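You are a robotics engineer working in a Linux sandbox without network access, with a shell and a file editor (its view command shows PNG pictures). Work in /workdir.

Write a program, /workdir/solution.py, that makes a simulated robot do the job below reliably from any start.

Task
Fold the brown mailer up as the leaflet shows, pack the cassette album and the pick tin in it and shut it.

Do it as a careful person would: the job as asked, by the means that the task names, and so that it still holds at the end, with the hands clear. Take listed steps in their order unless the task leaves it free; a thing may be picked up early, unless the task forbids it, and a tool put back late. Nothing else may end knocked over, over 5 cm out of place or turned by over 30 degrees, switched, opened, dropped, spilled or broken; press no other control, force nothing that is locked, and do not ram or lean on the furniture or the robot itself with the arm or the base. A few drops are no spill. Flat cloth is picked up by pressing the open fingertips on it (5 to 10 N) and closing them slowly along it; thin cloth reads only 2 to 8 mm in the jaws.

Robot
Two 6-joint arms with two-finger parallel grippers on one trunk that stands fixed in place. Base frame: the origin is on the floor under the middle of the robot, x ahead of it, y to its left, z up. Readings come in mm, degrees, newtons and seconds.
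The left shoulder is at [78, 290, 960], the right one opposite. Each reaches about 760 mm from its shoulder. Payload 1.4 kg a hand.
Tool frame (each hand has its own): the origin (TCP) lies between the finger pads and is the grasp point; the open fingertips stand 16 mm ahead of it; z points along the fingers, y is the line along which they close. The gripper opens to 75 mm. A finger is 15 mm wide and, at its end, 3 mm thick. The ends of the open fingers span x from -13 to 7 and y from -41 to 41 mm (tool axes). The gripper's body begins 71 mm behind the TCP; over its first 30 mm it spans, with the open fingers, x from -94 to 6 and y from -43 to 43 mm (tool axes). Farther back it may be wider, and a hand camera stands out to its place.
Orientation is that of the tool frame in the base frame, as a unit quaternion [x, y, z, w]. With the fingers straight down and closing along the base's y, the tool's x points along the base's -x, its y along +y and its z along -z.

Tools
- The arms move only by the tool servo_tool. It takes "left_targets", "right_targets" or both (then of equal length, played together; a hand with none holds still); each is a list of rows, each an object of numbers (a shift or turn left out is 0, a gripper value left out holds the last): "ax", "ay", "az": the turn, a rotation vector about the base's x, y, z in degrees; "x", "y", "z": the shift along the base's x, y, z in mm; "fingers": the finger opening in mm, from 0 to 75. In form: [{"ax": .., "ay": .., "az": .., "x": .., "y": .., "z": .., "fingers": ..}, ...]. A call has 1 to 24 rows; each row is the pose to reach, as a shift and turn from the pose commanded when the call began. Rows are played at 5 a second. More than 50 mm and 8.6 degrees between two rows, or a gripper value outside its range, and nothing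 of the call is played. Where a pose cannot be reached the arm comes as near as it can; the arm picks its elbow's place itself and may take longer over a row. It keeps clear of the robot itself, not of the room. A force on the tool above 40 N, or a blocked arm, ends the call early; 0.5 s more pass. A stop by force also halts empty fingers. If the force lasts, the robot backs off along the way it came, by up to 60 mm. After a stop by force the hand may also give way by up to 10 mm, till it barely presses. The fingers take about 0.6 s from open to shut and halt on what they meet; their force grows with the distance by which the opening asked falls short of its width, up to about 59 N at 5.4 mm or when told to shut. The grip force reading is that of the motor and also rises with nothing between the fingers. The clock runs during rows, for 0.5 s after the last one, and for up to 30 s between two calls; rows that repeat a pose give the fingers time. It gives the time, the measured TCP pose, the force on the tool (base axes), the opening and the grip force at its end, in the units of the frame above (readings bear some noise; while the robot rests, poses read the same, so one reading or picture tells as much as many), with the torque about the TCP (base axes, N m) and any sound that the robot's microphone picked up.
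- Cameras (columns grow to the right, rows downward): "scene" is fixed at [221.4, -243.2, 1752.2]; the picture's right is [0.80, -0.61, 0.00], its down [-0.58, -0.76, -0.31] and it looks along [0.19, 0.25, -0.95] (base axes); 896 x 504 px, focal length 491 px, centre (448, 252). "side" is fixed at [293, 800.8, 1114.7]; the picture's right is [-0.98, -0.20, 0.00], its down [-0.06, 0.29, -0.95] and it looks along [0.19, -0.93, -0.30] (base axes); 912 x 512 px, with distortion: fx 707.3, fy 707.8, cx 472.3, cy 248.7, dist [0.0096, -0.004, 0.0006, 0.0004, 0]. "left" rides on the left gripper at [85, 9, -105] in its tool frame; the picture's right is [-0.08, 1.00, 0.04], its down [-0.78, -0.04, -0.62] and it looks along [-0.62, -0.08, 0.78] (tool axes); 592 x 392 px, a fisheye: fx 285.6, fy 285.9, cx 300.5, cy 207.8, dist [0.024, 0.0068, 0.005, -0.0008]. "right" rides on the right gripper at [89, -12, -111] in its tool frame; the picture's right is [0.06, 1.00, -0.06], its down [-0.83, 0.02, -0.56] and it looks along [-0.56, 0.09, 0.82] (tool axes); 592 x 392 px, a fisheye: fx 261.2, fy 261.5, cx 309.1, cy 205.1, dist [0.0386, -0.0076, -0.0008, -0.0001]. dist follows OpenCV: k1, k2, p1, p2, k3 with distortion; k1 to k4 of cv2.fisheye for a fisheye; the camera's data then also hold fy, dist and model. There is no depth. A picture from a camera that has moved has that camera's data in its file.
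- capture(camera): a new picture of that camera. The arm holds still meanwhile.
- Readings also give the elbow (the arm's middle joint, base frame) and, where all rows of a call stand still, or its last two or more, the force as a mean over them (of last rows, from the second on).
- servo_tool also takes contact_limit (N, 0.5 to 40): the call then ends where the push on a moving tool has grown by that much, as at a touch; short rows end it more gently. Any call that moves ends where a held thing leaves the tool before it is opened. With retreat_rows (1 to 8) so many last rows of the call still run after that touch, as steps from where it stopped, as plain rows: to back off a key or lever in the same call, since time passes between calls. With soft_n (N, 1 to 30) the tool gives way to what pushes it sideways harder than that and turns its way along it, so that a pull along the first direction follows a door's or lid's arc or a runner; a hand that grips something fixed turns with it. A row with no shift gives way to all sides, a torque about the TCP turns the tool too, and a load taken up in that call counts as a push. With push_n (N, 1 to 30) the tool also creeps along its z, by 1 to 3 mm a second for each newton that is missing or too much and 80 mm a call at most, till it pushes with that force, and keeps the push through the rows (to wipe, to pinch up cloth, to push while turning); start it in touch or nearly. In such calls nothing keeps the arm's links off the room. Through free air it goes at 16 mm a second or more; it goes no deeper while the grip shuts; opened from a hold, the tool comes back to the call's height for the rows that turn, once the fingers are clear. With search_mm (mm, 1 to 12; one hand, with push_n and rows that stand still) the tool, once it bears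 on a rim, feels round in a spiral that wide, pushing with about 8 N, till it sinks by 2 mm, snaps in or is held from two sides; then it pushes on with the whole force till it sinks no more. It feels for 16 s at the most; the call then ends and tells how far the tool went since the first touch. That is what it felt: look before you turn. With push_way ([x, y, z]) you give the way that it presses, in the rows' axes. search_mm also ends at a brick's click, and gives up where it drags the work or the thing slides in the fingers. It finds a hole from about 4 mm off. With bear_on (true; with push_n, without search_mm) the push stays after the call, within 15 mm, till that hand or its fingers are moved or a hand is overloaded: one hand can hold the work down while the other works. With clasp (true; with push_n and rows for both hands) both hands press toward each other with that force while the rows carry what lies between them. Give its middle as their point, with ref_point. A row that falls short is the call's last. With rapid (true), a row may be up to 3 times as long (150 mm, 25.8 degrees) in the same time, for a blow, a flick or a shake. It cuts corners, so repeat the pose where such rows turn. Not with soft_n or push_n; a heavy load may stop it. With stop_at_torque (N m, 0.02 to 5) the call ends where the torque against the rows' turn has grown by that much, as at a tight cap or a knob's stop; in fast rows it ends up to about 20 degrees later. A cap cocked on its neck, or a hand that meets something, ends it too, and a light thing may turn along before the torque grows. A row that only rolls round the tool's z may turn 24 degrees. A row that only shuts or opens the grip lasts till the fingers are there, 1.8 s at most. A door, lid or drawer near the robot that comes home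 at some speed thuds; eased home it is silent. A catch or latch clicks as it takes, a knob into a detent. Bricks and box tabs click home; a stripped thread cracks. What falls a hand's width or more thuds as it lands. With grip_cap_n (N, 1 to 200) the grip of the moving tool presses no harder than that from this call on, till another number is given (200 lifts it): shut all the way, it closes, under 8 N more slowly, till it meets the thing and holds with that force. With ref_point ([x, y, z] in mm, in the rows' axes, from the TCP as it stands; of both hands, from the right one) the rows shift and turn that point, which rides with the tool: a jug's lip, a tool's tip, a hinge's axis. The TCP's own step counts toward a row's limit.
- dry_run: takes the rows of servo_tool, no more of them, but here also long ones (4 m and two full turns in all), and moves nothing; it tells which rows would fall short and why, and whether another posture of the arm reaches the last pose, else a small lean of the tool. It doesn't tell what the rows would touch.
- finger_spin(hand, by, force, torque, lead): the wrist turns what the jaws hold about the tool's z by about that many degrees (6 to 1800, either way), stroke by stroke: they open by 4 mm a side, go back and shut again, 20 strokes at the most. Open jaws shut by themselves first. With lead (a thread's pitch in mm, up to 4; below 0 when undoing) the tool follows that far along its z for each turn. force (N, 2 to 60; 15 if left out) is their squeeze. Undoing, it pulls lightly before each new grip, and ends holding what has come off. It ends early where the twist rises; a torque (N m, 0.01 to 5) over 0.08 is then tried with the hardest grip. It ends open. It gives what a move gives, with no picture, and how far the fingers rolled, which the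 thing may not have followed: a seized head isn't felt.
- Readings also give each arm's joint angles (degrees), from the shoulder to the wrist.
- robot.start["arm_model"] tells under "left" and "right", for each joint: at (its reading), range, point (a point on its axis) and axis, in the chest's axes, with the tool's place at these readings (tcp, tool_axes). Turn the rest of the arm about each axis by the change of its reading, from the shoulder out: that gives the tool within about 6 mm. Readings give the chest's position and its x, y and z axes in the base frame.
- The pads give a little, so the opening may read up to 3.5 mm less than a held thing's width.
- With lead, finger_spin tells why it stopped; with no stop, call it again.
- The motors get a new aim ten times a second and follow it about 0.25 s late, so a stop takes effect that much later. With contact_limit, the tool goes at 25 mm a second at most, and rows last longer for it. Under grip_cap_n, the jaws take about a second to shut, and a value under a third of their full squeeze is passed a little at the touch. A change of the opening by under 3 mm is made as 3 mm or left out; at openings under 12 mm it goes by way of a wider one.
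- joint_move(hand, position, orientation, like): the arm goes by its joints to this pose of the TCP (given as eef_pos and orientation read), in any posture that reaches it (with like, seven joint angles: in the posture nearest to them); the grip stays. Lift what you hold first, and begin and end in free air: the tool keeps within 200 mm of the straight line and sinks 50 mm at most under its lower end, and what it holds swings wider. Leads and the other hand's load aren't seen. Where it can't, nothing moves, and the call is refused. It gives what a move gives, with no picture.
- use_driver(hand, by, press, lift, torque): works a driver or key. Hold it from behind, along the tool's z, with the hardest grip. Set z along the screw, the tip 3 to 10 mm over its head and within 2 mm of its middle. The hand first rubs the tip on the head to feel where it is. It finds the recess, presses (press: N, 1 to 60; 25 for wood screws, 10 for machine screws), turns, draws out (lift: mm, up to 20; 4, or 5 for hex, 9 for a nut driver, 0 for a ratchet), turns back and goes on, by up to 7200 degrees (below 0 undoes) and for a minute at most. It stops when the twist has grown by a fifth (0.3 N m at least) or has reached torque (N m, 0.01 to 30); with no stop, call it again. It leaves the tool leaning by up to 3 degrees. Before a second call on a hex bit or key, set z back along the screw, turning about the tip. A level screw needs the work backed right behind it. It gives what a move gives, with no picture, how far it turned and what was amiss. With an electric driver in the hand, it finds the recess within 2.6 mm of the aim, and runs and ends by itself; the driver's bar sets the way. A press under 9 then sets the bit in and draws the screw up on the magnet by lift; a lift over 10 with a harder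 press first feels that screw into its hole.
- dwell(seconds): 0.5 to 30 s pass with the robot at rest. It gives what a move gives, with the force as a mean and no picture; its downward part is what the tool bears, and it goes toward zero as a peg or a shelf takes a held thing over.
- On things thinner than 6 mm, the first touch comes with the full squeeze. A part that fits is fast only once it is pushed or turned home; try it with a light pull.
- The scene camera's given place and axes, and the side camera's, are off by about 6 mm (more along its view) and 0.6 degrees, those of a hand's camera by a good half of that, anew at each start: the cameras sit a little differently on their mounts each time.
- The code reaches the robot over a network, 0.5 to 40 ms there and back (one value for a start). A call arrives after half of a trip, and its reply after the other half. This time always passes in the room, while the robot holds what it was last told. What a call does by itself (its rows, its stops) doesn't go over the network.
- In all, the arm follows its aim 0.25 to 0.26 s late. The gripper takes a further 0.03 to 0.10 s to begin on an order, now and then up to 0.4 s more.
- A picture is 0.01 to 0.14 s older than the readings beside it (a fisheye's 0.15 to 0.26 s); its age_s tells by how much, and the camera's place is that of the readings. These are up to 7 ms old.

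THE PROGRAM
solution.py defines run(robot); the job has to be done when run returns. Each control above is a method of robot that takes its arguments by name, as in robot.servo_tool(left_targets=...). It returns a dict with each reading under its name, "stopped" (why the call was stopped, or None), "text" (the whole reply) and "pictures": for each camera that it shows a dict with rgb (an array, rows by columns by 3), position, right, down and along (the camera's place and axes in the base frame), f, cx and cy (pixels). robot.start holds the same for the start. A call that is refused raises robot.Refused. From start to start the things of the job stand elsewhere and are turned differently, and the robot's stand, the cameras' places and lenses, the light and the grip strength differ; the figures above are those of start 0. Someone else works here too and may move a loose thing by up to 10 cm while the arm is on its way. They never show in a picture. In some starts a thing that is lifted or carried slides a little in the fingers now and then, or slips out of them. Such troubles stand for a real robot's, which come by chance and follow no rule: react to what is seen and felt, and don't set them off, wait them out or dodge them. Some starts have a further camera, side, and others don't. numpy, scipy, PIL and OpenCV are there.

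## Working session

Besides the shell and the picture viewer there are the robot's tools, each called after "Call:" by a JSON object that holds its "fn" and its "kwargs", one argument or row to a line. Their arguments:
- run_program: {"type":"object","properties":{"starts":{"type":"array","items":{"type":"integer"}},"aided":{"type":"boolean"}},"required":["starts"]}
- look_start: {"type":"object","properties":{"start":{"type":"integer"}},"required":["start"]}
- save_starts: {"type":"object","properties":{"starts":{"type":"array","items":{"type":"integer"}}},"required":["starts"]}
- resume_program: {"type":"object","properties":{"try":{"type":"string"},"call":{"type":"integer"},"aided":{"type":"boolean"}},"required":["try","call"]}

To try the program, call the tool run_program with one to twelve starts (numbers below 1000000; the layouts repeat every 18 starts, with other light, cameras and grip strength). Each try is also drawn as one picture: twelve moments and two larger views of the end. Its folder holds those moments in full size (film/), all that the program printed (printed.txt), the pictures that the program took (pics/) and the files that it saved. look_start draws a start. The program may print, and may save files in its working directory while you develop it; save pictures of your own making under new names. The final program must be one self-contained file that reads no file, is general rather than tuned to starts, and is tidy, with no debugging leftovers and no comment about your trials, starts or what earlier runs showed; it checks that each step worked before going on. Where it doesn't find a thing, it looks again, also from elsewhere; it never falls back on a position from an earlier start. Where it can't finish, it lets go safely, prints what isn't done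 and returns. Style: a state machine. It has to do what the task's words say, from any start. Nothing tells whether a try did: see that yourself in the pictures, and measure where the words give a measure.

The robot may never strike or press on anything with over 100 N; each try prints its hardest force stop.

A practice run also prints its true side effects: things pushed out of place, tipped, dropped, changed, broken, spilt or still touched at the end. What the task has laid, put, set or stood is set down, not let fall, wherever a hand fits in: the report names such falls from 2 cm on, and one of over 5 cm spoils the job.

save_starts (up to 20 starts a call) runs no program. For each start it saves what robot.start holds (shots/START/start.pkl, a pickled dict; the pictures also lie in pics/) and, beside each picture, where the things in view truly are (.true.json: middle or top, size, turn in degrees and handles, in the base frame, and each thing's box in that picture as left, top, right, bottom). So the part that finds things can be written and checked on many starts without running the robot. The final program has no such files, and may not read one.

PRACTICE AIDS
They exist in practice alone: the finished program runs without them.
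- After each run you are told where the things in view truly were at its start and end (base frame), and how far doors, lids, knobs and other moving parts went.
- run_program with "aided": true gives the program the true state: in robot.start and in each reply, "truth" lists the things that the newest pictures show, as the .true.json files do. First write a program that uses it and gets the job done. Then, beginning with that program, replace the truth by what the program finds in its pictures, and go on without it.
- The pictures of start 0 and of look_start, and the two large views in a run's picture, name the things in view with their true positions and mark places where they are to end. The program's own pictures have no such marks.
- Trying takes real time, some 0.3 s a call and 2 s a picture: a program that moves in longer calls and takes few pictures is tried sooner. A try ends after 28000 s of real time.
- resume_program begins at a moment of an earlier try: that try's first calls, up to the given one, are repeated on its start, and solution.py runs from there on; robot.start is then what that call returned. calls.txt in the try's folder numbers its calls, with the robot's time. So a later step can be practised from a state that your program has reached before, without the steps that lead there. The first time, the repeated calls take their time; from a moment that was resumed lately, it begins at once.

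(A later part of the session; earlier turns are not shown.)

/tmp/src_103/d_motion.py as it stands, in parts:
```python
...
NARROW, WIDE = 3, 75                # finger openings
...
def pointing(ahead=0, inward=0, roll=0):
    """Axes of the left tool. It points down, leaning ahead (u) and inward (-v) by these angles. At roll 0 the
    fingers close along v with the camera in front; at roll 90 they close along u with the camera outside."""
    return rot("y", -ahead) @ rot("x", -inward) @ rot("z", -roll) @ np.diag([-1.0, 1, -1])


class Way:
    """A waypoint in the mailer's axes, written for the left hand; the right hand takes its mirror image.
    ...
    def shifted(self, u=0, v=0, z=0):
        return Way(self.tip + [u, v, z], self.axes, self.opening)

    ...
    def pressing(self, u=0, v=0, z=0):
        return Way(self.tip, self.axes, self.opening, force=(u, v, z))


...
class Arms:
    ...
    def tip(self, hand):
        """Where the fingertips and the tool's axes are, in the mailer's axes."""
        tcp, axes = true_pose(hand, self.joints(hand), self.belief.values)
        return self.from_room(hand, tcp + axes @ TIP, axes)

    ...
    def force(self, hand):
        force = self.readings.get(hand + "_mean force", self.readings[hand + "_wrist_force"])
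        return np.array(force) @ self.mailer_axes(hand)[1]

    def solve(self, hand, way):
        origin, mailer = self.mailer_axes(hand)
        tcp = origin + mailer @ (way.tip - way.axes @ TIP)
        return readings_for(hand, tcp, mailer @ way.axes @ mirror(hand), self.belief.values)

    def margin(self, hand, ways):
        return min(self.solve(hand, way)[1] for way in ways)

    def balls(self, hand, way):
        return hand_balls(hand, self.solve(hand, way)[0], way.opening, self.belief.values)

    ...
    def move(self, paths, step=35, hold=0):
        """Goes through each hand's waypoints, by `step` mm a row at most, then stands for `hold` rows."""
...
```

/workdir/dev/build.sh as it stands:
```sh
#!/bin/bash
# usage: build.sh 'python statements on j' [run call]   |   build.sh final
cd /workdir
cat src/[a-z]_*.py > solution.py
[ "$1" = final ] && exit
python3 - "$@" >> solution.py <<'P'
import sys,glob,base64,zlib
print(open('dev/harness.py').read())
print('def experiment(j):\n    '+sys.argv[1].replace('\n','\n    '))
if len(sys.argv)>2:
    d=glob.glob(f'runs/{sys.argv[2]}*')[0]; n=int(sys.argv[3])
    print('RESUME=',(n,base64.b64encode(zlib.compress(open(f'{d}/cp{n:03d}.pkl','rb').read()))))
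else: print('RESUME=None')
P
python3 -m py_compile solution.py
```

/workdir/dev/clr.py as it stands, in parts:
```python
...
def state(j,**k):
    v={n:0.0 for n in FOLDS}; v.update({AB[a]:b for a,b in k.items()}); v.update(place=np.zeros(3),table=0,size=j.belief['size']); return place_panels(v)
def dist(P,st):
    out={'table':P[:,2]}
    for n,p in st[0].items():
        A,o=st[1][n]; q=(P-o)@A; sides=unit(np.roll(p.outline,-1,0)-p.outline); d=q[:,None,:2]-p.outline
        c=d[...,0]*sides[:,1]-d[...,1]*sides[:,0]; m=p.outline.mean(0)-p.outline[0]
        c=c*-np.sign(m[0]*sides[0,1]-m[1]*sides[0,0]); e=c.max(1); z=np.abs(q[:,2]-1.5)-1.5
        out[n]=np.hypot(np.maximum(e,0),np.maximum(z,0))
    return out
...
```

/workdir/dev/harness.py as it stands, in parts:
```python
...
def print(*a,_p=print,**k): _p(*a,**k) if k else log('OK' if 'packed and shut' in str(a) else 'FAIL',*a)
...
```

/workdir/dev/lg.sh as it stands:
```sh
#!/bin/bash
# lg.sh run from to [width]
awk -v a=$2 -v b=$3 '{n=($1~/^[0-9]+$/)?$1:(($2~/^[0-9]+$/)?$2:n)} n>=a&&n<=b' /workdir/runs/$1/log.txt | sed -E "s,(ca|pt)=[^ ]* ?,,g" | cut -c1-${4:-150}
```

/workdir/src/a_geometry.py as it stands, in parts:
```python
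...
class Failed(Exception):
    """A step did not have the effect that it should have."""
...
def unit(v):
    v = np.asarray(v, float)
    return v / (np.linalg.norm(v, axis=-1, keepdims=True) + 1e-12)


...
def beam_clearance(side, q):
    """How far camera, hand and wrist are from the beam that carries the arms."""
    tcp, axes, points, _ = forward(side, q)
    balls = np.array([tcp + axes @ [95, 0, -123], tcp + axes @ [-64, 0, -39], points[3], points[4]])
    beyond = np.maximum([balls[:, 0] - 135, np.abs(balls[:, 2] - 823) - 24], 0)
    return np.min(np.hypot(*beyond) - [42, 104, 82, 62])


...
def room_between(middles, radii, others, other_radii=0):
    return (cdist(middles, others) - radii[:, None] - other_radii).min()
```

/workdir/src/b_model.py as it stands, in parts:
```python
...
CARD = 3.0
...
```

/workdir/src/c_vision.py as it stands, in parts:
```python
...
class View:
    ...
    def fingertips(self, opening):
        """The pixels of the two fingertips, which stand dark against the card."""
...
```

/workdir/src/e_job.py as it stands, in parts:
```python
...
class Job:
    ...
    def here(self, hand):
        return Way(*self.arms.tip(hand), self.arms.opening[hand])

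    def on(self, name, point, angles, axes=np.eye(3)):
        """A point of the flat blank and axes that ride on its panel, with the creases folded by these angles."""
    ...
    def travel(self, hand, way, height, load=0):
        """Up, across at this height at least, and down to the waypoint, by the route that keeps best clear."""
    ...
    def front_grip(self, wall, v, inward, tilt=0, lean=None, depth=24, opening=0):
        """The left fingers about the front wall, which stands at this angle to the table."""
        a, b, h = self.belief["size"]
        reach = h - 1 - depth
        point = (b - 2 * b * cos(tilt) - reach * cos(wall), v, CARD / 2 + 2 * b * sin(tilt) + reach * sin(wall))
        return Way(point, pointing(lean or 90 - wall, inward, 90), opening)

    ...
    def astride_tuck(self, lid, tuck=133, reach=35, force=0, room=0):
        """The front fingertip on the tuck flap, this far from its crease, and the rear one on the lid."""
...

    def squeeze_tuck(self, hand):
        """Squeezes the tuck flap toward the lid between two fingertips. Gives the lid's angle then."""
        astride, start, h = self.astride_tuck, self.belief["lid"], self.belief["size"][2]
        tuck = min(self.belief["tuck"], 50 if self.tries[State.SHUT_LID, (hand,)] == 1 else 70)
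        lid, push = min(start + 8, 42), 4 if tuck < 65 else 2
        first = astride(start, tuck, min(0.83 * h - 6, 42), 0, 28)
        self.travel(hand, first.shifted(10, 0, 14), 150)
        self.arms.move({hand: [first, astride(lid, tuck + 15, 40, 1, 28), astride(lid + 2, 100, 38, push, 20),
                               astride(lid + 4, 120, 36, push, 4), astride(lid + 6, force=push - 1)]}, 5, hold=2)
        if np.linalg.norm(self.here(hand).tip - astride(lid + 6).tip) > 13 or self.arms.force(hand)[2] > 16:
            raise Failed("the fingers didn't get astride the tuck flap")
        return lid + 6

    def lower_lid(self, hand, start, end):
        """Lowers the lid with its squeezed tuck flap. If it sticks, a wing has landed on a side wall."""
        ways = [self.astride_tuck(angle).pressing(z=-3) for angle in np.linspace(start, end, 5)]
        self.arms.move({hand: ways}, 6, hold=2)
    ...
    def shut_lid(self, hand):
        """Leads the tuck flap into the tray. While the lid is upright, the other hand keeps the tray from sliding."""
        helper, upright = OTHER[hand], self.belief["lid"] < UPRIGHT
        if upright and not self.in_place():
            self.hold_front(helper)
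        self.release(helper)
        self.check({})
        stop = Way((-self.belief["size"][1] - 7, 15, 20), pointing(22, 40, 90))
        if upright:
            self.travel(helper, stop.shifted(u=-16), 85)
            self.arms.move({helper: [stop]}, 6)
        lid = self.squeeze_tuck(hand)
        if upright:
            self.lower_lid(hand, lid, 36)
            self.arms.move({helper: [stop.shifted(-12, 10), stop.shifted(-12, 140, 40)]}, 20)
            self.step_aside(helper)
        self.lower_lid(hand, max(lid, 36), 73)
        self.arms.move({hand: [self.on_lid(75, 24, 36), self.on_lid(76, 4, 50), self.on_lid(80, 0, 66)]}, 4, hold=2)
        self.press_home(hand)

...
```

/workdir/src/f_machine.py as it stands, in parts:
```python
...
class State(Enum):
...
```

Call:
{"fn": "resume_program", "kwargs": {
  "try": "103_start41",
  "call": 325,
  "aided": true
}}

```text
start 41: the program ran to its end; ended at 1070 s after 194 calls; force stops 0; side effects: none; picture: runs/105_start41/film.png
truly, at the start (base frame, mm): brown mailer middle [297.0, -27.0, 747.0], turned -103.0 degrees; cassette album middle [426.0, 261.0, 780.0], turned -85.0 degrees; brown mailer inside top [301.0, -28.0, 749.0], turned -103.0 degrees; pick tin middle [357.0, -467.0, 754.0], turned -48.0 degrees; brown mailer right back ear middle [358.0, -166.0, 747.0], turned to 0.0 degrees (shut 90.0, open 0.0); brown mailer right inner wall middle [256.0, -207.0, 747.0], turned to 0.0 degrees (shut 90.0, open 0.0); brown mailer right wall top middle [263.0, -178.0, 747.0], turned to 0.0 degrees (shut 90.0, open 0.0); brown mailer right outer wall middle [269.0, -148.0, 747.0], turned to 0.0 degrees (shut 90.0, open 0.0); brown mailer right lid wing middle [452.0, -170.0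, 747.0], turned to 0.0 degrees (shut 90.0, open 0.0); brown mailer back wall middle [386.0, -47.0, 747.0], turned to -0.0 degrees (shut 90.0, open 0.0); brown mailer right front ear middle [182.0, -126.0, 747.0], turned to -0.0 degrees (shut 90.0, open 0.0); brown mailer lid middle [474.0, -66.0, 747.0], turned to -0.0 degrees (shut 90.0, open 0.0); brown mailer tuck flap middle [558.0, -85.0, 747.0], turned to -0.0 degrees (shut 90.0, open 0.0); brown mailer front wall middle [207.0, -7.0, 747.0], turned to 0.0 degrees (shut 90.0, open 0.0); brown mailer left inner wall middle [337.0, 154.0, 747.0], turned to 0.0 degrees (shut 90.0, open 0.0); brown mailer left wall top middle [330.0, 125.0, 747.0], turned to 0.0 degrees (shut 90.0, open 0.0)
truly, at the end (base frame, mm): brown mailer middle [413.0, -7.0, 747.0], turned -90.0 degrees; cassette album middle [440.0, -33.0, 758.0], turned -90.0 degrees; brown mailer inside top [418.0, -7.0, 749.0], turned -90.0 degrees; pick tin middle [443.0, -59.0, 775.0], turned 0.0 degrees; brown mailer right wall top middle [413.0, -102.0, 802.0], turned to 80.3 degrees (shut 90.0, open 0.0); brown mailer right lid wing middle [461.0, -95.0, 866.0], turned to 87.1 degrees (shut 90.0, open 0.0); brown mailer right outer wall middle [413.0, -105.0, 774.0], turned to 89.6 degrees (shut 90.0, open 0.0); brown mailer right inner wall middle [413.0, -98.0, 776.0], turned to 98.9 degrees (shut 90.0, open 0.0); brown mailer left front ear middle [377.0, 88.0, 773.0], turned to 89.5 degrees (shut 90.0, open 0.0); brown mailer left wall top middle [413.0, 87.0, 802.0], turned to 86.1 degrees (shut 90.0, open 0.0); brown mailer left outer wall middle [413.0, 91.0, 774.0], turned to 89.5 degrees (shut 90.0, open 0.0); brown mailer left lid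 wing middle [462.0, 81.0, 866.0], turned to 85.4 degrees (shut 90.0, open 0.0); brown mailer right back ear middle [449.0, -102.0, 773.0], turned to 89.6 degrees (shut 90.0, open 0.0); brown mailer left inner wall middle [413.0, 84.0, 775.0], turned to 93.1 degrees (shut 90.0, open 0.0); brown mailer left back ear middle [450.0, 87.0, 773.0], turned to 89.5 degrees (shut 90.0, open 0.0); snare drum second tension screw middle [632.0, 470.0, 709.0], turned to -0.0 degrees (shut 0.0, open 360.0)
truly, parts that move: brown mailer right back ear turns from 90 (shut) to 0 (open) degrees: 0 at the start, -16.8 to 155.7 on the way, 89.6 at the end; brown mailer right inner wall turns from 90 (shut) to 0 (open) degrees: 0 at the start, -3 to 109.1 on the way, 98.9 at the end; brown mailer right wall top turns from 90 (shut) to 0 (open) degrees: 0 at the start, 0 to 101 on the way, 80.3 at the end; brown mailer right outer wall turns from 90 (shut) to 0 (open) degrees: 0 at the start, 0 to 91.3 on the way, 89.6 at the end; brown mailer right lid wing turns from 90 (shut) to 0 (open) degrees: 0 at the start, 0 to 158.2 on the way, 87.1 at the end; brown mailer back wall turns from 90 (shut) to 0 (open) degrees: -0 at the start, -0 to 142.3 on the way, 89.4 at the end; brown mailer right front ear turns from 90 (shut) to 0 (open) degrees: -0 at the start, -27.5 to 151.8 on the way, 89.6 at the end; brown mailer lid turns from 90 (shut) to 0 (open) degrees: -0 at the start, -12.7 to 25.6 on the way, -1.9 at the end
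```

```bash
cd /workdir && dev/lg.sh 105_start41 333 470 160 | grep -v -E "let_go|hold_front"
```

```text
333 SEE 45 e(3 0 0)  | F:90 |  2s
334 travel r(91 152 120) g12 e(0 1 0) F(-2 -1 0)  
335 fold_wing r(68 90 104) g61 e(4 1 -1) F(-1 4 1)  bm=[411,3,748]-91/1 rlw=88 L=2
336 fold_wing r(61 63 100) g12 e(4 3 -3) F(-2 3 1)  bm=[412,4,747]-91/0 rlw=158 L=4
337 fold_wing r(61 102 106) g51 e(2 -1 1) F(-2 -1 0)  rlw=83 L=1
338 fold_wing r(7 164 133) g51 e(1 0 0) F(2 0 0)  B=90
341 SEE 46 e(2 0 0)  | rlw:86 L:3 |  4s
341 STATE FOLD_WING left t=705
345 travel l(3 199 112) g60 e(3 -1 2) F(-1 0 0)  L=0
346 travel r(-67 44 66) g36 e(-1 -2 -1) F(0 0 1)  
352 SEE 49 e(3 0 0)  | F:89 |  2s
353 travel l(91 152 119) g13 e(0 0 0) F(-2 -1 0)  
354 fold_wing l(64 88 106) g61 e(0 -2 0) F(-1 4 0)  bm=[413,1,747]-93/0 L=1 llw=95
355 fold_wing l(61 63 102) g12 e(4 3 -2) F(0 3 0)  B=91 L=4 llw=160
356 fold_wing l(59 102 104) g51 e(0 0 -1) F(-2 0 0)  L=1 llw=86
357 fold_wing l(4 164 133) g51 e(-1 0 -1) F(1 0 0)  
360 SEE 49 e(3 -1 -1)  | llw:86 L:4 |  4s
360 STATE BEND_TUCK left t=742
361 travel l(49 70 234) g51 e(0 -3 2) F(-2 1 -1)  
362 bend_tuck l(45 51 196) g24 e(-1 2 -3) F(3 0 1)  L=4
364 bend_tuck l(77 52 179) g2 e(0 3 1) F(-2 0 3)  B=87 L=-10 T=98
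365 bend_tuck l(17 81 217) g39 e(0 2 -1) F(1 -1 0)  bm=[413,1,748]-93/0 B=89 L=-1 T=49
368 SEE 64 e(2 0 -1)  | T:53 L:-1 | bm=[413,1,747]-93/0 3s
368 STATE SHUT_LID left t=760
372 travel r(2 202 111) g60 e(2 2 1) F(-2 0 0)  
375 SEE 68 e(3 -1 0)  |  |  2s
376 travel r(-90 15 17) g2 e(-2 0 -3) F(0 -1 1)  
377 shut_lid r(-71 12 23) g2 e(1 -3 3) F(-1 1 1)  bm=[414,1,747]-93/0 
378 travel l(64 1 225) g42 e(-3 1 -2) F(2 -1 1)  
379 squeeze_tuck l(48 -1 151) g43 e(19 -1 5) F(3 2 7)  bm=[411,1,747]-93/0 L=-5 T=120 F=90
FAIL While trying to shut the lid: the fingers didn't get astride the tuck flap
379 STATE RECOVER t=786
386 travel l(0 198 109) g61 e(0 -2 -1) F(0 0 0)  
387 travel r(2 200 112) g60 e(2 0 2) F(-2 0 0)  
390 SEE 69 e(3 -1 0)  | F:88 B:90 T:61 lfe:90 lbe:90 llw:86 low:90 lwt:80 liw:99 rfe:90 rbe:90 rlw:79 row:90 rwt:80 riw:99 | L=0 6s
390 STATE SHUT_LID left t=803
393 SEE 68 e(3 -1 0)  |  |  2s
394 travel r(-93 14 20) g3 e(-5 -1 0) F(0 0 1)  B=90
395 shut_lid r(-69 14 21) g3 e(3 -1 1) F(-2 1 1)  bm=[421,2,747]-93/0 
396 travel l(63 3 213) g61 e(-2 3 -3) F(3 -1 1)  L=-2
397 squeeze_tuck l(46 1 150) g34 e(20 1 5) F(4 1 7)  bm=[418,1,747]-92/0 L=0 T=44
FAIL While trying to shut the lid: the fingers didn't get astride the tuck flap
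397 STATE RECOVER t=825
404 travel l(4 200 113) g59 e(4 0 3) F(0 0 1)  bm=[427,0,747]-90/0 
405 travel r(6 200 109) g60 e(6 0 -1) F(-2 0 0)  
408 SEE 61 e(1 0 0)  | F:89 B:90 T:61 lfe:90 lbe:90 llw:84 low:90 lwt:80 liw:99 rfe:90 rbe:90 rlw:80 row:90 rwt:80 riw:99 |  5s
408 STATE SHUT_LID left t=843
411 SEE 61 e(1 0 0)  |  |  1s
412 travel r(-92 15 20) g3 e(-5 0 0) F(0 0 1)  
413 shut_lid r(-69 13 22) g3 e(3 -2 2) F(-2 1 1)  bm=[429,1,747]-90/0 
414 travel l(64 1 216) g56 e(-3 1 -3) F(2 -1 0)  L=-2
415 squeeze_tuck l(50 -1 152) g33 e(21 -1 7) F(3 0 10)  bm=[428,0,747]-89/0 L=-1 T=42
FAIL While trying to shut the lid: the fingers didn't get astride the tuck flap
415 STATE RECOVER t=864
422 travel l(1 198 111) g59 e(1 -2 1) F(0 0 0)  bm=[434,-4,747]-85/0 
423 travel r(4 201 112) g60 e(4 1 2) F(-1 0 0)  
426 VIS 61 e(2 -1 -1) rlw:74/83 | F:90 B:90 T:59 lfe:90 lbe:90 llw:84 low:90 lwt:80 liw:99 rfe:90 rbe:90 rlw:74 row:90 rwt:80 riw:99 |  5s
426 STATE SHUT_LID left t=881
427 travel r(-68 45 65) g35 e(-3 -1 -2) F(0 0 1)  
430 drag r(-66 46 27) g2 e(0 0 0) F(2 0 0)  bm=[413,-5,747]-90/0 F=89
433 VIS 49 e(2 0 -1) rlw:73/83 | F:89 |  1s
437 VIS 49 e(1 0 0) rlw:71/83 | F:89 |  1s
441 travel r(3 200 111) g60 e(3 0 1) F(-1 0 0)  
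444 VIS 63 e(2 0 0) rlw:70/83 |  |  1s
445 travel r(-92 16 17) g3 e(-4 1 -3) F(0 0 1)  
446 shut_lid r(-70 13 22) g3 e(2 -2 2) F(-1 1 0)  bm=[415,-4,747]-91/0 
447 travel l(64 0 219) g56 e(-2 0 1) F(2 -1 1)  L=-2 T=52
448 squeeze_tuck l(50 1 152) g44 e(23 1 7) F(2 3 10)  bm=[414,-5,747]-91/0 L=-4 T=71 F=90
FAIL While trying to shut the lid: the fingers didn't get astride the tuck flap
448 STATE RECOVER t=922
455 travel l(2 200 111) g59 e(2 0 1) F(0 0 0)  bm=[422,-3,747]-90/0 
456 travel r(2 200 112) g60 e(2 0 2) F(-2 0 0)  
459 VIS 64 e(1 0 0) rlw:69/83 | F:88 B:90 T:65 lfe:90 lbe:90 llw:86 low:90 lwt:80 liw:99 rfe:90 rbe:90 rlw:69 row:90 rwt:80 riw:99 | L=2 5s
459 STATE FOLD_WING right t=939
460 travel l(-69 45 66) g36 e(-3 0 -2) F(-1 0 1)  
466 VIS 46 e(1 0 0) rlw:70/83 | F:89 |  1s
467 travel r(37 162 135) g51 e(-3 -2 -2) F(1 0 0)  
468 fold_wing r(66 86 110) g59 e(3 -3 5) F(-2 1 0)  rlw=103 L=0
469 fold_wing r(59 64 104) g13 e(2 4 1) F(-2 4 1)  bm=[424,-1,747]-89/0 rlw=156 L=4
470 fold_wing r(63 103 106) g51 e(4 1 2) F(-2 0 0)  rlw=88 L=0
```

```bash
cd /workdir && python3 - <<'P'
from dev.clr import *
for place,size,tb in(((390,-30,0),(89,54,53),730),((418,-5,0),(103,65,62),750),((435,-30,0),(89,60,58),750)):
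    j=job(place,size,tb); a,b,h=size
    print(place)
    for inw in(25,36,45,55):
        print('  ',inw,[round(j.arms.margin('left',[Way(j.astride_tuck(L,T).tip,pointing(lean,inw,90)) for L,T in((5,100),(8,120),(14,133))])) for lean in(0,-8,-16,-24,-32)],
          [round(j.arms.margin('left',[Way(j.astride_tuck(L,T).tip,pointing(lean,inw,90)) for L,T in((8,120),(14,133))])) for lean in(0,-8,-16,-24,-32)])
P
```

```text
(390, -30, 0)
   25 [35, 22, 5, -18, -43] [38, 25, 10, -13, -38]
   36 [49, 37, 25, 10, -11] [52, 40, 28, 14, -8]
   45 [52, 47, 39, 27, 12] [52, 47, 42, 30, 16]
   55 [43, 39, 35, 31, 28] [43, 39, 35, 31, 28]
(418, -5, 0)
   25 [17, -6, -30, -55, -79] [22, 3, -22, -48, -72]
   36 [32, 18, -6, -27, -51] [35, 22, 4, -19, -44]
   45 [43, 31, 17, -7, -26] [46, 34, 21, 4, -18]
   55 [40, 37, 33, 21, 4] [40, 37, 33, 25, 10]
(435, -30, 0)
   25 [7, -20, -46, -72, -96] [15, -13, -39, -65, -90]
   36 [31, 10, -17, -42, -67] [35, 17, -9, -35, -60]
   45 [44, 31, 9, -15, -39] [47, 35, 17, -9, -33]
   55 [41, 37, 34, 18, -5] [41, 37, 34, 24, 1]
```

```bash
cd /workdir && python3 - <<'P'
from dev.ed import *
sub('astride_tuck','''
    def astride_tuck(self, lid, tuck=133, force=0, room=0):
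        """The front fingertip on the tuck flap and the rear one on the lid."""
        a, b, h = self.belief["size"]
        crease, reach = 3 * b + h - 6, min(0.83 * h - 13, 35)
        front = self.on("tuck", (crease + reach + (133 - tuck) / 40, 0, 0), (91, lid, tuck))[0]
        back = self.on("lid", (crease - reach, 0, 0), (91, lid))[0]
        lean = max(lid + tuck / 2 - 90, 38 - tuck / 2, -14)
        axes = pointing(lean, np.interp(lean, (-14, -4), (44, 36)), 90)
        return Way(front, axes, min((back - front) @ axes[:, 1] + room, WIDE), -1, force * unit([b, 0, h] - front))
''')
sub('squeeze_tuck','''
    def squeeze_tuck(self, hand):
        """Pushes the tuck flap down and squeezes it toward the lid between two fingertips. Gives the lid's angle then."""
        astride, start = self.astride_tuck, self.belief["lid"]
        tuck = min(self.belief["tuck"], 50 if self.tries[State.SHUT_LID, (hand,)] == 1 else 70)
        first, lid, push = astride(start, tuck, 0, 28), min(start + 8, 42), 4 if tuck < 65 else 2
        self.travel(hand, first.shifted(10, 0, 14), first.tip[2] + 45)
        pushed = astride(lid + 4, 115, push, 14)
        self.arms.move({hand: [first, astride(lid, tuck + 15, 1, 28), astride(lid + 2, 100, push, 20), pushed]}, 5, hold=2)
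        lag = np.clip(self.here(hand).tip - pushed.tip, -10, 10)
        last = [astride(lid + 6, 127, push, 5), astride(lid + 8, force=push - 1)]
        self.arms.move({hand: [way.shifted(*-lag).pressing(*way.force) for way in last]}, 4, hold=2)
        if np.linalg.norm(self.here(hand).tip - last[1].tip) > 13 or self.arms.force(hand)[2] > 16:
            raise Failed("the fingers didn't get astride the tuck flap")
        return lid + 8
''')
rep('''Way((-self.belief["size"][1] - 7, 15, 20)''','''Way((-self.belief["size"][1] - 10, 15, 20)''')
P
sed -i 's/^Job.shows_in_tray=.*/import dev.clr as C; C.top_contrast=lambda v,w:0; Job.take=lambda s,c:None/' dev/smoke.py; dev/build.sh 'j.run()' 105_start41 368
```

```text
(no output)
```

Call:
{"fn": "resume_program", "kwargs": {
  "try": "105_start41",
  "call": 368,
  "aided": true
}}

```text
start 41: the program ran to its end; ended at 1051 s after 117 calls; force stops 0; side effects: none; picture: runs/106_start41/film.png
truly, at the start (base frame, mm): brown mailer middle [297.0, -27.0, 747.0], turned -103.0 degrees; cassette album middle [426.0, 261.0, 780.0], turned -85.0 degrees; brown mailer inside top [301.0, -28.0, 749.0], turned -103.0 degrees; pick tin middle [357.0, -467.0, 754.0], turned -48.0 degrees; brown mailer right back ear middle [358.0, -166.0, 747.0], turned to 0.0 degrees (shut 90.0, open 0.0); brown mailer right inner wall middle [256.0, -207.0, 747.0], turned to 0.0 degrees (shut 90.0, open 0.0); brown mailer right wall top middle [263.0, -178.0, 747.0], turned to 0.0 degrees (shut 90.0, open 0.0); brown mailer right outer wall middle [269.0, -148.0, 747.0], turned to 0.0 degrees (shut 90.0, open 0.0); brown mailer right lid wing middle [452.0, -170.0, 747.0], turned to 0.0 degrees (shut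 90.0, open 0.0); brown mailer back wall middle [386.0, -47.0, 747.0], turned to -0.0 degrees (shut 90.0, open 0.0); brown mailer right front ear middle [182.0, -126.0, 747.0], turned to -0.0 degrees (shut 90.0, open 0.0); brown mailer lid middle [474.0, -66.0, 747.0], turned to -0.0 degrees (shut 90.0, open 0.0); brown mailer tuck flap middle [558.0, -85.0, 747.0], turned to -0.0 degrees (shut 90.0, open 0.0); brown mailer front wall middle [207.0, -7.0, 747.0], turned to 0.0 degrees (shut 90.0, open 0.0); brown mailer left inner wall middle [337.0, 154.0, 747.0], turned to 0.0 degrees (shut 90.0, open 0.0); brown mailer left wall top middle [330.0, 125.0, 747.0], turned to 0.0 degrees (shut 90.0, open 0.0)
truly, at the end (base frame, mm): brown mailer middle [472.0, -7.0, 747.0], turned -97.0 degrees; cassette album middle [488.0, -10.0, 758.0], turned -97.0 degrees; brown mailer inside top [477.0, -8.0, 749.0], turned -97.0 degrees; pick tin middle [481.0, -12.0, 775.0], turned -7.0 degrees; brown mailer right wall top middle [460.0, -101.0, 801.0], turned to 90.9 degrees (shut 90.0, open 0.0); brown mailer right lid wing middle [460.0, -94.0, 818.0], turned to 87.7 degrees (shut 90.0, open 0.0); brown mailer right outer wall middle [460.0, -104.0, 774.0], turned to 89.5 degrees (shut 90.0, open 0.0); brown mailer right inner wall middle [461.0, -97.0, 775.0], turned to 88.4 degrees (shut 90.0, open 0.0); brown mailer left lid wing middle [482.0, 79.0, 818.0], turned to 87.7 degrees (shut 90.0, open 0.0); brown mailer left wall top middle [484.0, 86.0, 802.0], turned to 80.2 degrees (shut 90.0, open 0.0); snare drum second tension screw middle [632.0, 470.0, 709.0], turned to -0.0 degrees (shut 0.0, open 360.0); brown mailer left outer wall middle [484.0, 90.0, 774.0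], turned to 89.6 degrees (shut 90.0, open 0.0); snare drum first tension screw middle [554.0, 653.0, 709.0], turned to -0.0 degrees (shut 0.0, open 360.0); brown mailer left inner wall middle [484.0, 83.0, 776.0], turned to 98.9 degrees (shut 90.0, open 0.0); brown mailer tuck flap middle [406.0, 1.0, 864.0], turned to 40.6 degrees (shut 90.0, open 0.0)
truly, parts that move: brown mailer right back ear turns from 90 (shut) to 0 (open) degrees: 0 at the start, 0 to 89.6 on the way, 89.6 at the end; brown mailer right inner wall turns from 90 (shut) to 0 (open) degrees: 0 at the start, 0 to 99.2 on the way, 88.4 at the end; brown mailer right wall top turns from 90 (shut) to 0 (open) degrees: 0 at the start, 0 to 92 on the way, 90.9 at the end; brown mailer right outer wall turns from 90 (shut) to 0 (open) degrees: 0 at the start, 0 to 89.6 on the way, 89.5 at the end; brown mailer right lid wing turns from 90 (shut) to 0 (open) degrees: 0 at the start, 0 to 158.2 on the way, 87.7 at the end; brown mailer back wall turns from 90 (shut) to 0 (open) degrees: -0 at the start, -0 to 91.4 on the way, 91.1 at the end; brown mailer right front ear turns from 90 (shut) to 0 (open) degrees: -0 at the start, -0 to 89.6 on the way, 89.6 at the end; brown mailer lid turns from 90 (shut) to 0 (open) degrees: -0 at the start, -9.8 to 88 on the way, 57 at the end
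```

```bash
cd /workdir && dev/lg.sh 106_start41 375 430 160 | grep -v -E "let_go|hold_front"
```

```text
375 SEE 72 e(2 0 0)  |  |  1s
376 travel r(-93 16 17) g2 e(-2 1 -3) F(0 0 1)  
377 shut_lid r(-72 12 25) g2 e(3 -3 5) F(-1 1 0)  
378 travel l(67 1 222) g39 e(-2 1 -1) F(0 0 0)  
379 squeeze_tuck l(33 -3 162) g52 e(-4 -3 9) F(-2 0 8)  L=20 T=89
380 squeeze_tuck l(16 -4 146) g29 e(-14 -7 9) F(-1 1 10)  bm=[431,-1,747]-94/0 riw=88 rwt=92 rlw=84 B=91 L=34 T=100
381 lower_lid l(-10 3 121) g29 e(-6 3 -6) F(1 -1 2)  bm=[449,0,747]-94/0 rwt=91 rlw=88 L=55 T=65 llw=88
382 shut_lid r(-85 153 65) g2 e(2 -2 5) F(0 -1 -1)  
383 travel r(2 198 114) g60 e(2 -2 4) F(-2 0 0)  
384 lower_lid l(-39 6 58) g29 e(-6 6 -13) F(0 0 2)  bm=[450,0,747]-94/0 rlw=89 L=83 T=54 llw=89
385 shut_lid l(-53 4 68) g67 e(5 4 -3) F(0 1 2)  bm=[453,-3,747]-94/0 L=84 T=53
386 press_home l(-54 0 54) g66 e(4 0 3) F(-4 5 20)  bm=[456,-7,747]-93/0 L=88 T=20 F=91
387 press_home l(-53 -1 60) g67 e(6 -1 0) F(1 0 -1)  L=87 T=36
388 unpin l(-47 -2 120) g66 e(6 0 0) F(0 0 -2)  rlw=88 L=57 T=37 llw=88
389 travel l(3 202 109) g60 e(3 2 -1) F(-2 0 0)  bm=[460,7,747]-100/0 T=41
393 VIS 58 e(1 0 -1) rlw:76/88 rwt:80/91 riw:99/88 | L:55 T:36 | L=55 20s
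398 VIS 54 e(2 0 0) rlw:75/88 rwt:80/91 riw:99/88 | L:56 T:35 |  3s
398 STATE SHUT_LID left t=813
401 VIS 49 e(2 0 0) rlw:75/88 rwt:80/91 riw:99/88 |  |  1s
402 travel l(-35 -2 146) g74 e(-3 -2 -4) F(0 0 1)  
403 squeeze_tuck l(-1 1 122) g53 e(12 1 6) F(2 0 0)  L=59 T=42
404 squeeze_tuck l(-22 1 108) g29 e(8 2 6) F(2 0 0)  bm=[459,7,747]-100/0 L=67
405 lower_lid l(-33 0 74) g29 e(0 0 3) F(-3 1 6)  bm=[461,6,747]-100/0 rlw=89 L=87 T=40 llw=89
406 shut_lid l(-52 3 73) g66 e(5 3 1) F(-1 0 1)  bm=[460,6,747]-100/0 rlw=88 L=78 llw=88
407 press_home l(-60 3 56) g66 e(-2 3 5) F(-2 3 14)  bm=[458,7,747]-100/0 rlw=89 L=87 T=35 llw=89
408 press_home l(-55 0 65) g66 e(4 0 5) F(0 0 0)  L=83 T=37
409 unpin l(-49 -1 130) g66 e(6 -1 6) F(0 0 -1)  bm=[459,7,747]-99/0 rlw=88 L=56 T=43 llw=88
410 travel l(0 203 112) g60 e(0 3 2) F(0 0 0)  
414 VIS 14 e(2 0 -1) L:96/56 T:89/43 rlw:74/88 rwt:80/91 riw:99/88 | L:96 T:89 |  14s
419 VIS 53 e(1 0 -1) rlw:73/88 rwt:80/91 riw:99/88 | L:56 T:37 |  3s
419 STATE SHUT_LID left t=870
422 VIS 53 e(0 0 -1) rlw:73/88 rwt:80/91 riw:99/88 |  |  1s
423 travel l(-31 -2 148) g74 e(0 -2 0) F(0 0 1)  
424 squeeze_tuck l(-1 0 119) g52 e(13 0 3) F(2 0 0)  bm=[458,7,747]-100/0 L=60 T=44
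425 squeeze_tuck l(-22 1 108) g29 e(7 1 4) F(2 0 0)  L=66
426 lower_lid l(-31 -2 74) g29 e(2 -2 2) F(-3 1 7)  bm=[461,5,747]-99/0 rlw=89 L=87 T=40 llw=89
427 shut_lid l(-53 2 69) g66 e(5 2 -2) F(0 0 1)  bm=[462,4,747]-99/0 rlw=88 L=81
428 press_home l(-60 3 55) g66 e(-2 3 4) F(-5 4 17)  bm=[461,5,747]-99/0 rlw=89 L=87 T=31
429 press_home l(-55 -1 62) g66 e(3 -1 3) F(0 0 1)  bm=[462,3,747]-99/0 L=85 T=37
430 unpin l(-50 -4 123) g66 e(6 -3 1) F(0 0 -1)  rlw=88 L=57 T=42 llw=88
```

```bash
cd /workdir && python3 - <<'P'
from dev.clr import *
for v0,inw in((48,36),(62,36),(70,36),(62,28),(55,22)):
  print('v',v0,'inward',inw)
  for place,size,tb in(((390,-30,0),(89,54,53),730),((418,-5,0),(103,65,62),750),((435,-30,0),(89,65,53),750),((390,-5,0),(89,54,62),750)):
    j=job(place,size,tb); a,b,h=size
    def grip(lid,tuck,opening=2):
        point=j.on("tuck",(3*b+1.83*h-32,a-v0,CARD/2),(90,lid,tuck))[0]; return Way(point,pointing(max(lid+tuck,10),inw,90),opening)
    m,r=j.arms.balls('right',j.front_grip(89,a-52,38,0,None,28,2)); o=[f"{j.arms.margin('left',[grip(0,0).back(40)]):.0f}"]
    for L,T,op in((-15,99,2),(-25,110,2),(-35,122,2),(-30,122,2),(-35,128,2),(-10,85,2),(0,72,40)):
        w=grip(L,T,op); st=state(j,B=90,F=0,L=L,T=T,lw=86,rw=86); P,S=pts(w); D=dist(P,st)
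        o.append(f"{L},{T}: m{j.arms.margin('left',[w]+[w.back(45)]*(op>9)):.0f} b{beam_clearance(1,j.arms.solve('left',w.back(45*(op>9)))[0]):.0f} w{D['left wing'].min():.0f} h{room_between(m,r,*j.arms.balls('left',w)):.0f} |")
    print('   ',*o)
P
```

```text
v 48 inward 36
    46 -15,99: m-1 b29 w10 h26 | -25,110: m-2 b37 w6 h26 | -35,122: m-5 b43 w1 h28 | -30,122: m-13 b32 w1 h26 | -35,128: m-14 b38 w0 h29 | -10,85: m16 b55 w15 h32 | 0,72: m18 b55 w17 h35 |
    27 -15,99: m12 b84 w11 h59 | -25,110: m10 b91 w6 h58 | -35,122: m7 b95 w0 h62 | -30,122: m-2 b80 w0 h61 | -35,128: m-4 b84 w0 h62 | -10,85: m30 b113 w20 h66 | 0,72: m20 b112 w19 h69 |
    29 -15,99: m15 b98 w10 h31 | -25,110: m15 b108 w6 h32 | -35,122: m12 b115 w1 h37 | -30,122: m4 b101 w1 h36 | -35,128: m3 b107 w0 h38 | -10,85: m32 b122 w15 h39 | 0,72: m29 b113 w17 h43 |
    37 -15,99: m2 b42 w11 h27 | -25,110: m0 b45 w6 h26 | -35,122: m-3 b45 w1 h26 | -30,122: m-12 b31 w1 h25 | -35,128: m-14 b34 w0 h28 | -10,85: m21 b75 w20 h32 | 0,72: m14 b82 w19 h37 |
v 62 inward 36
    47 -15,99: m1 b31 w21 h12 | -25,110: m-0 b38 w17 h12 | -35,122: m-3 b44 w10 h14 | -30,122: m-11 b34 w10 h13 | -35,128: m-12 b40 w8 h15 | -10,85: m17 b56 w24 h18 | 0,72: m21 b55 w28 h22 |
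    27 -15,99: m13 b85 w21 h45 | -25,110: m11 b92 w17 h44 | -35,122: m8 b96 w7 h48 | -30,122: m-1 b81 w7 h47 | -35,128: m-2 b85 w1 h49 | -10,85: m31 b114 w26 h53 | 0,72: m22 b113 w29 h57 |
    29 -15,99: m17 b100 w21 h17 | -25,110: m16 b109 w17 h18 | -35,122: m13 b116 w3 h25 | -30,122: m5 b103 w3 h23 | -35,128: m4 b108 w1 h26 | -10,85: m33 b123 w24 h27 | 0,72: m32 b113 w28 h32 |
    38 -15,99: m4 b43 w21 h13 | -25,110: m2 b46 w17 h12 | -35,122: m-2 b47 w12 h12 | -30,122: m-11 b33 w12 h11 | -35,128: m-12 b36 w9 h14 | -10,85: m23 b76 w26 h19 | 0,72: m17 b83 w29 h24 |
v 70 inward 36
    47 -15,99: m2 b31 w27 h5 | -25,110: m1 b39 w22 h5 | -35,122: m-2 b45 w13 h7 | -30,122: m-10 b35 w13 h5 | -35,128: m-11 b41 w8 h7 | -10,85: m18 b57 w31 h10 | 0,72: m21 b56 w35 h15 |
    27 -15,99: m13 b86 w27 h37 | -25,110: m12 b93 w18 h36 | -35,122: m9 b97 w8 h40 | -30,122: m-0 b82 w8 h39 | -35,128: m-1 b86 w4 h41 | -10,85: m31 b115 w32 h46 | 0,72: m24 b113 w35 h49 |
    28 -15,99: m17 b100 w27 h9 | -25,110: m17 b110 w19 h10 | -35,122: m14 b117 w4 h18 | -30,122: m6 b103 w4 h15 | -35,128: m5 b109 w3 h19 | -10,85: m33 b124 w31 h20 | 0,72: m33 b114 w35 h25 |
    38 -15,99: m4 b44 w27 h5 | -25,110: m3 b47 w23 h4 | -35,122: m-1 b48 w18 h4 | -30,122: m-9 b34 w18 h4 | -35,128: m-11 b37 w14 h7 | -10,85: m23 b76 w32 h11 | 0,72: m18 b83 w35 h17 |
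v 62 inward 28
    38 -15,99: m4 b28 w28 h-2 | -25,110: m3 b35 w25 h-5 | -35,122: m-0 b40 w20 h-2 | -30,122: m-9 b29 w20 h-4 | -35,128: m-10 b35 w16 h-2 | -10,85: m22 b57 w31 h1 | 0,72: m25 b61 w34 h6 |
    19 -15,99: m15 b83 w28 h28 | -25,110: m13 b89 w25 h27 | -35,122: m10 b92 w15 h31 | -30,122: m0 b76 w15 h30 | -35,128: m-1 b80 w9 h32 | -10,85: m34 b115 w33 h37 | 0,72: m26 b117 w35 h41 |
    18 -15,99: m19 b97 w28 h-0 | -25,110: m18 b105 w25 h1 | -35,122: m15 b112 w11 h10 | -30,122: m7 b98 w11 h7 | -35,128: m5 b103 w6 h11 | -10,85: m36 b123 w31 h11 | 0,72: m35 b116 w34 h18 |
    30 -15,99: m7 b42 w28 h-2 | -25,110: m5 b44 w25 h-5 | -35,122: m1 b44 w21 h-5 | -30,122: m-9 b29 w21 h-6 | -35,128: m-10 b31 w19 h-2 | -10,85: m27 b78 w33 h2 | 0,72: m21 b88 w35 h8 |
v 55 inward 22
    32 -15,99: m7 b28 w27 h-7 | -25,110: m5 b34 w24 h-10 | -35,122: m2 b39 w20 h-6 | -30,122: m-7 b27 w20 h-9 | -35,128: m-9 b33 w18 h-8 | -10,85: m26 b59 w30 h-4 | 0,72: m28 b65 w31 h-0 |
    13 -15,99: m17 b82 w27 h21 | -25,110: m15 b88 w24 h21 | -35,122: m11 b90 w19 h27 | -30,122: m1 b74 w19 h25 | -35,128: m-1 b78 w13 h28 | -10,85: m37 b116 w32 h31 | 0,72: m28 b120 w33 h36 |
    5 -15,99: m21 b96 w27 h-6 | -25,110: m20 b104 w24 h-4 | -35,122: m16 b110 w15 h6 | -30,122: m7 b95 w15 h3 | -35,128: m6 b101 w10 h7 | -10,85: m39 b124 w30 h6 | 0,72: m38 b119 w31 h13 |
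    24 -15,99: m9 b42 w27 h-8 | -25,110: m7 b43 w24 h-11 | -35,122: m2 b42 w21 h-10 | -30,122: m-8 b27 w21 h-11 | -35,128: m-9 b29 w20 h-9 | -10,85: m30 b80 w32 h-4 | 0,72: m24 b93 w33 h3 |
```

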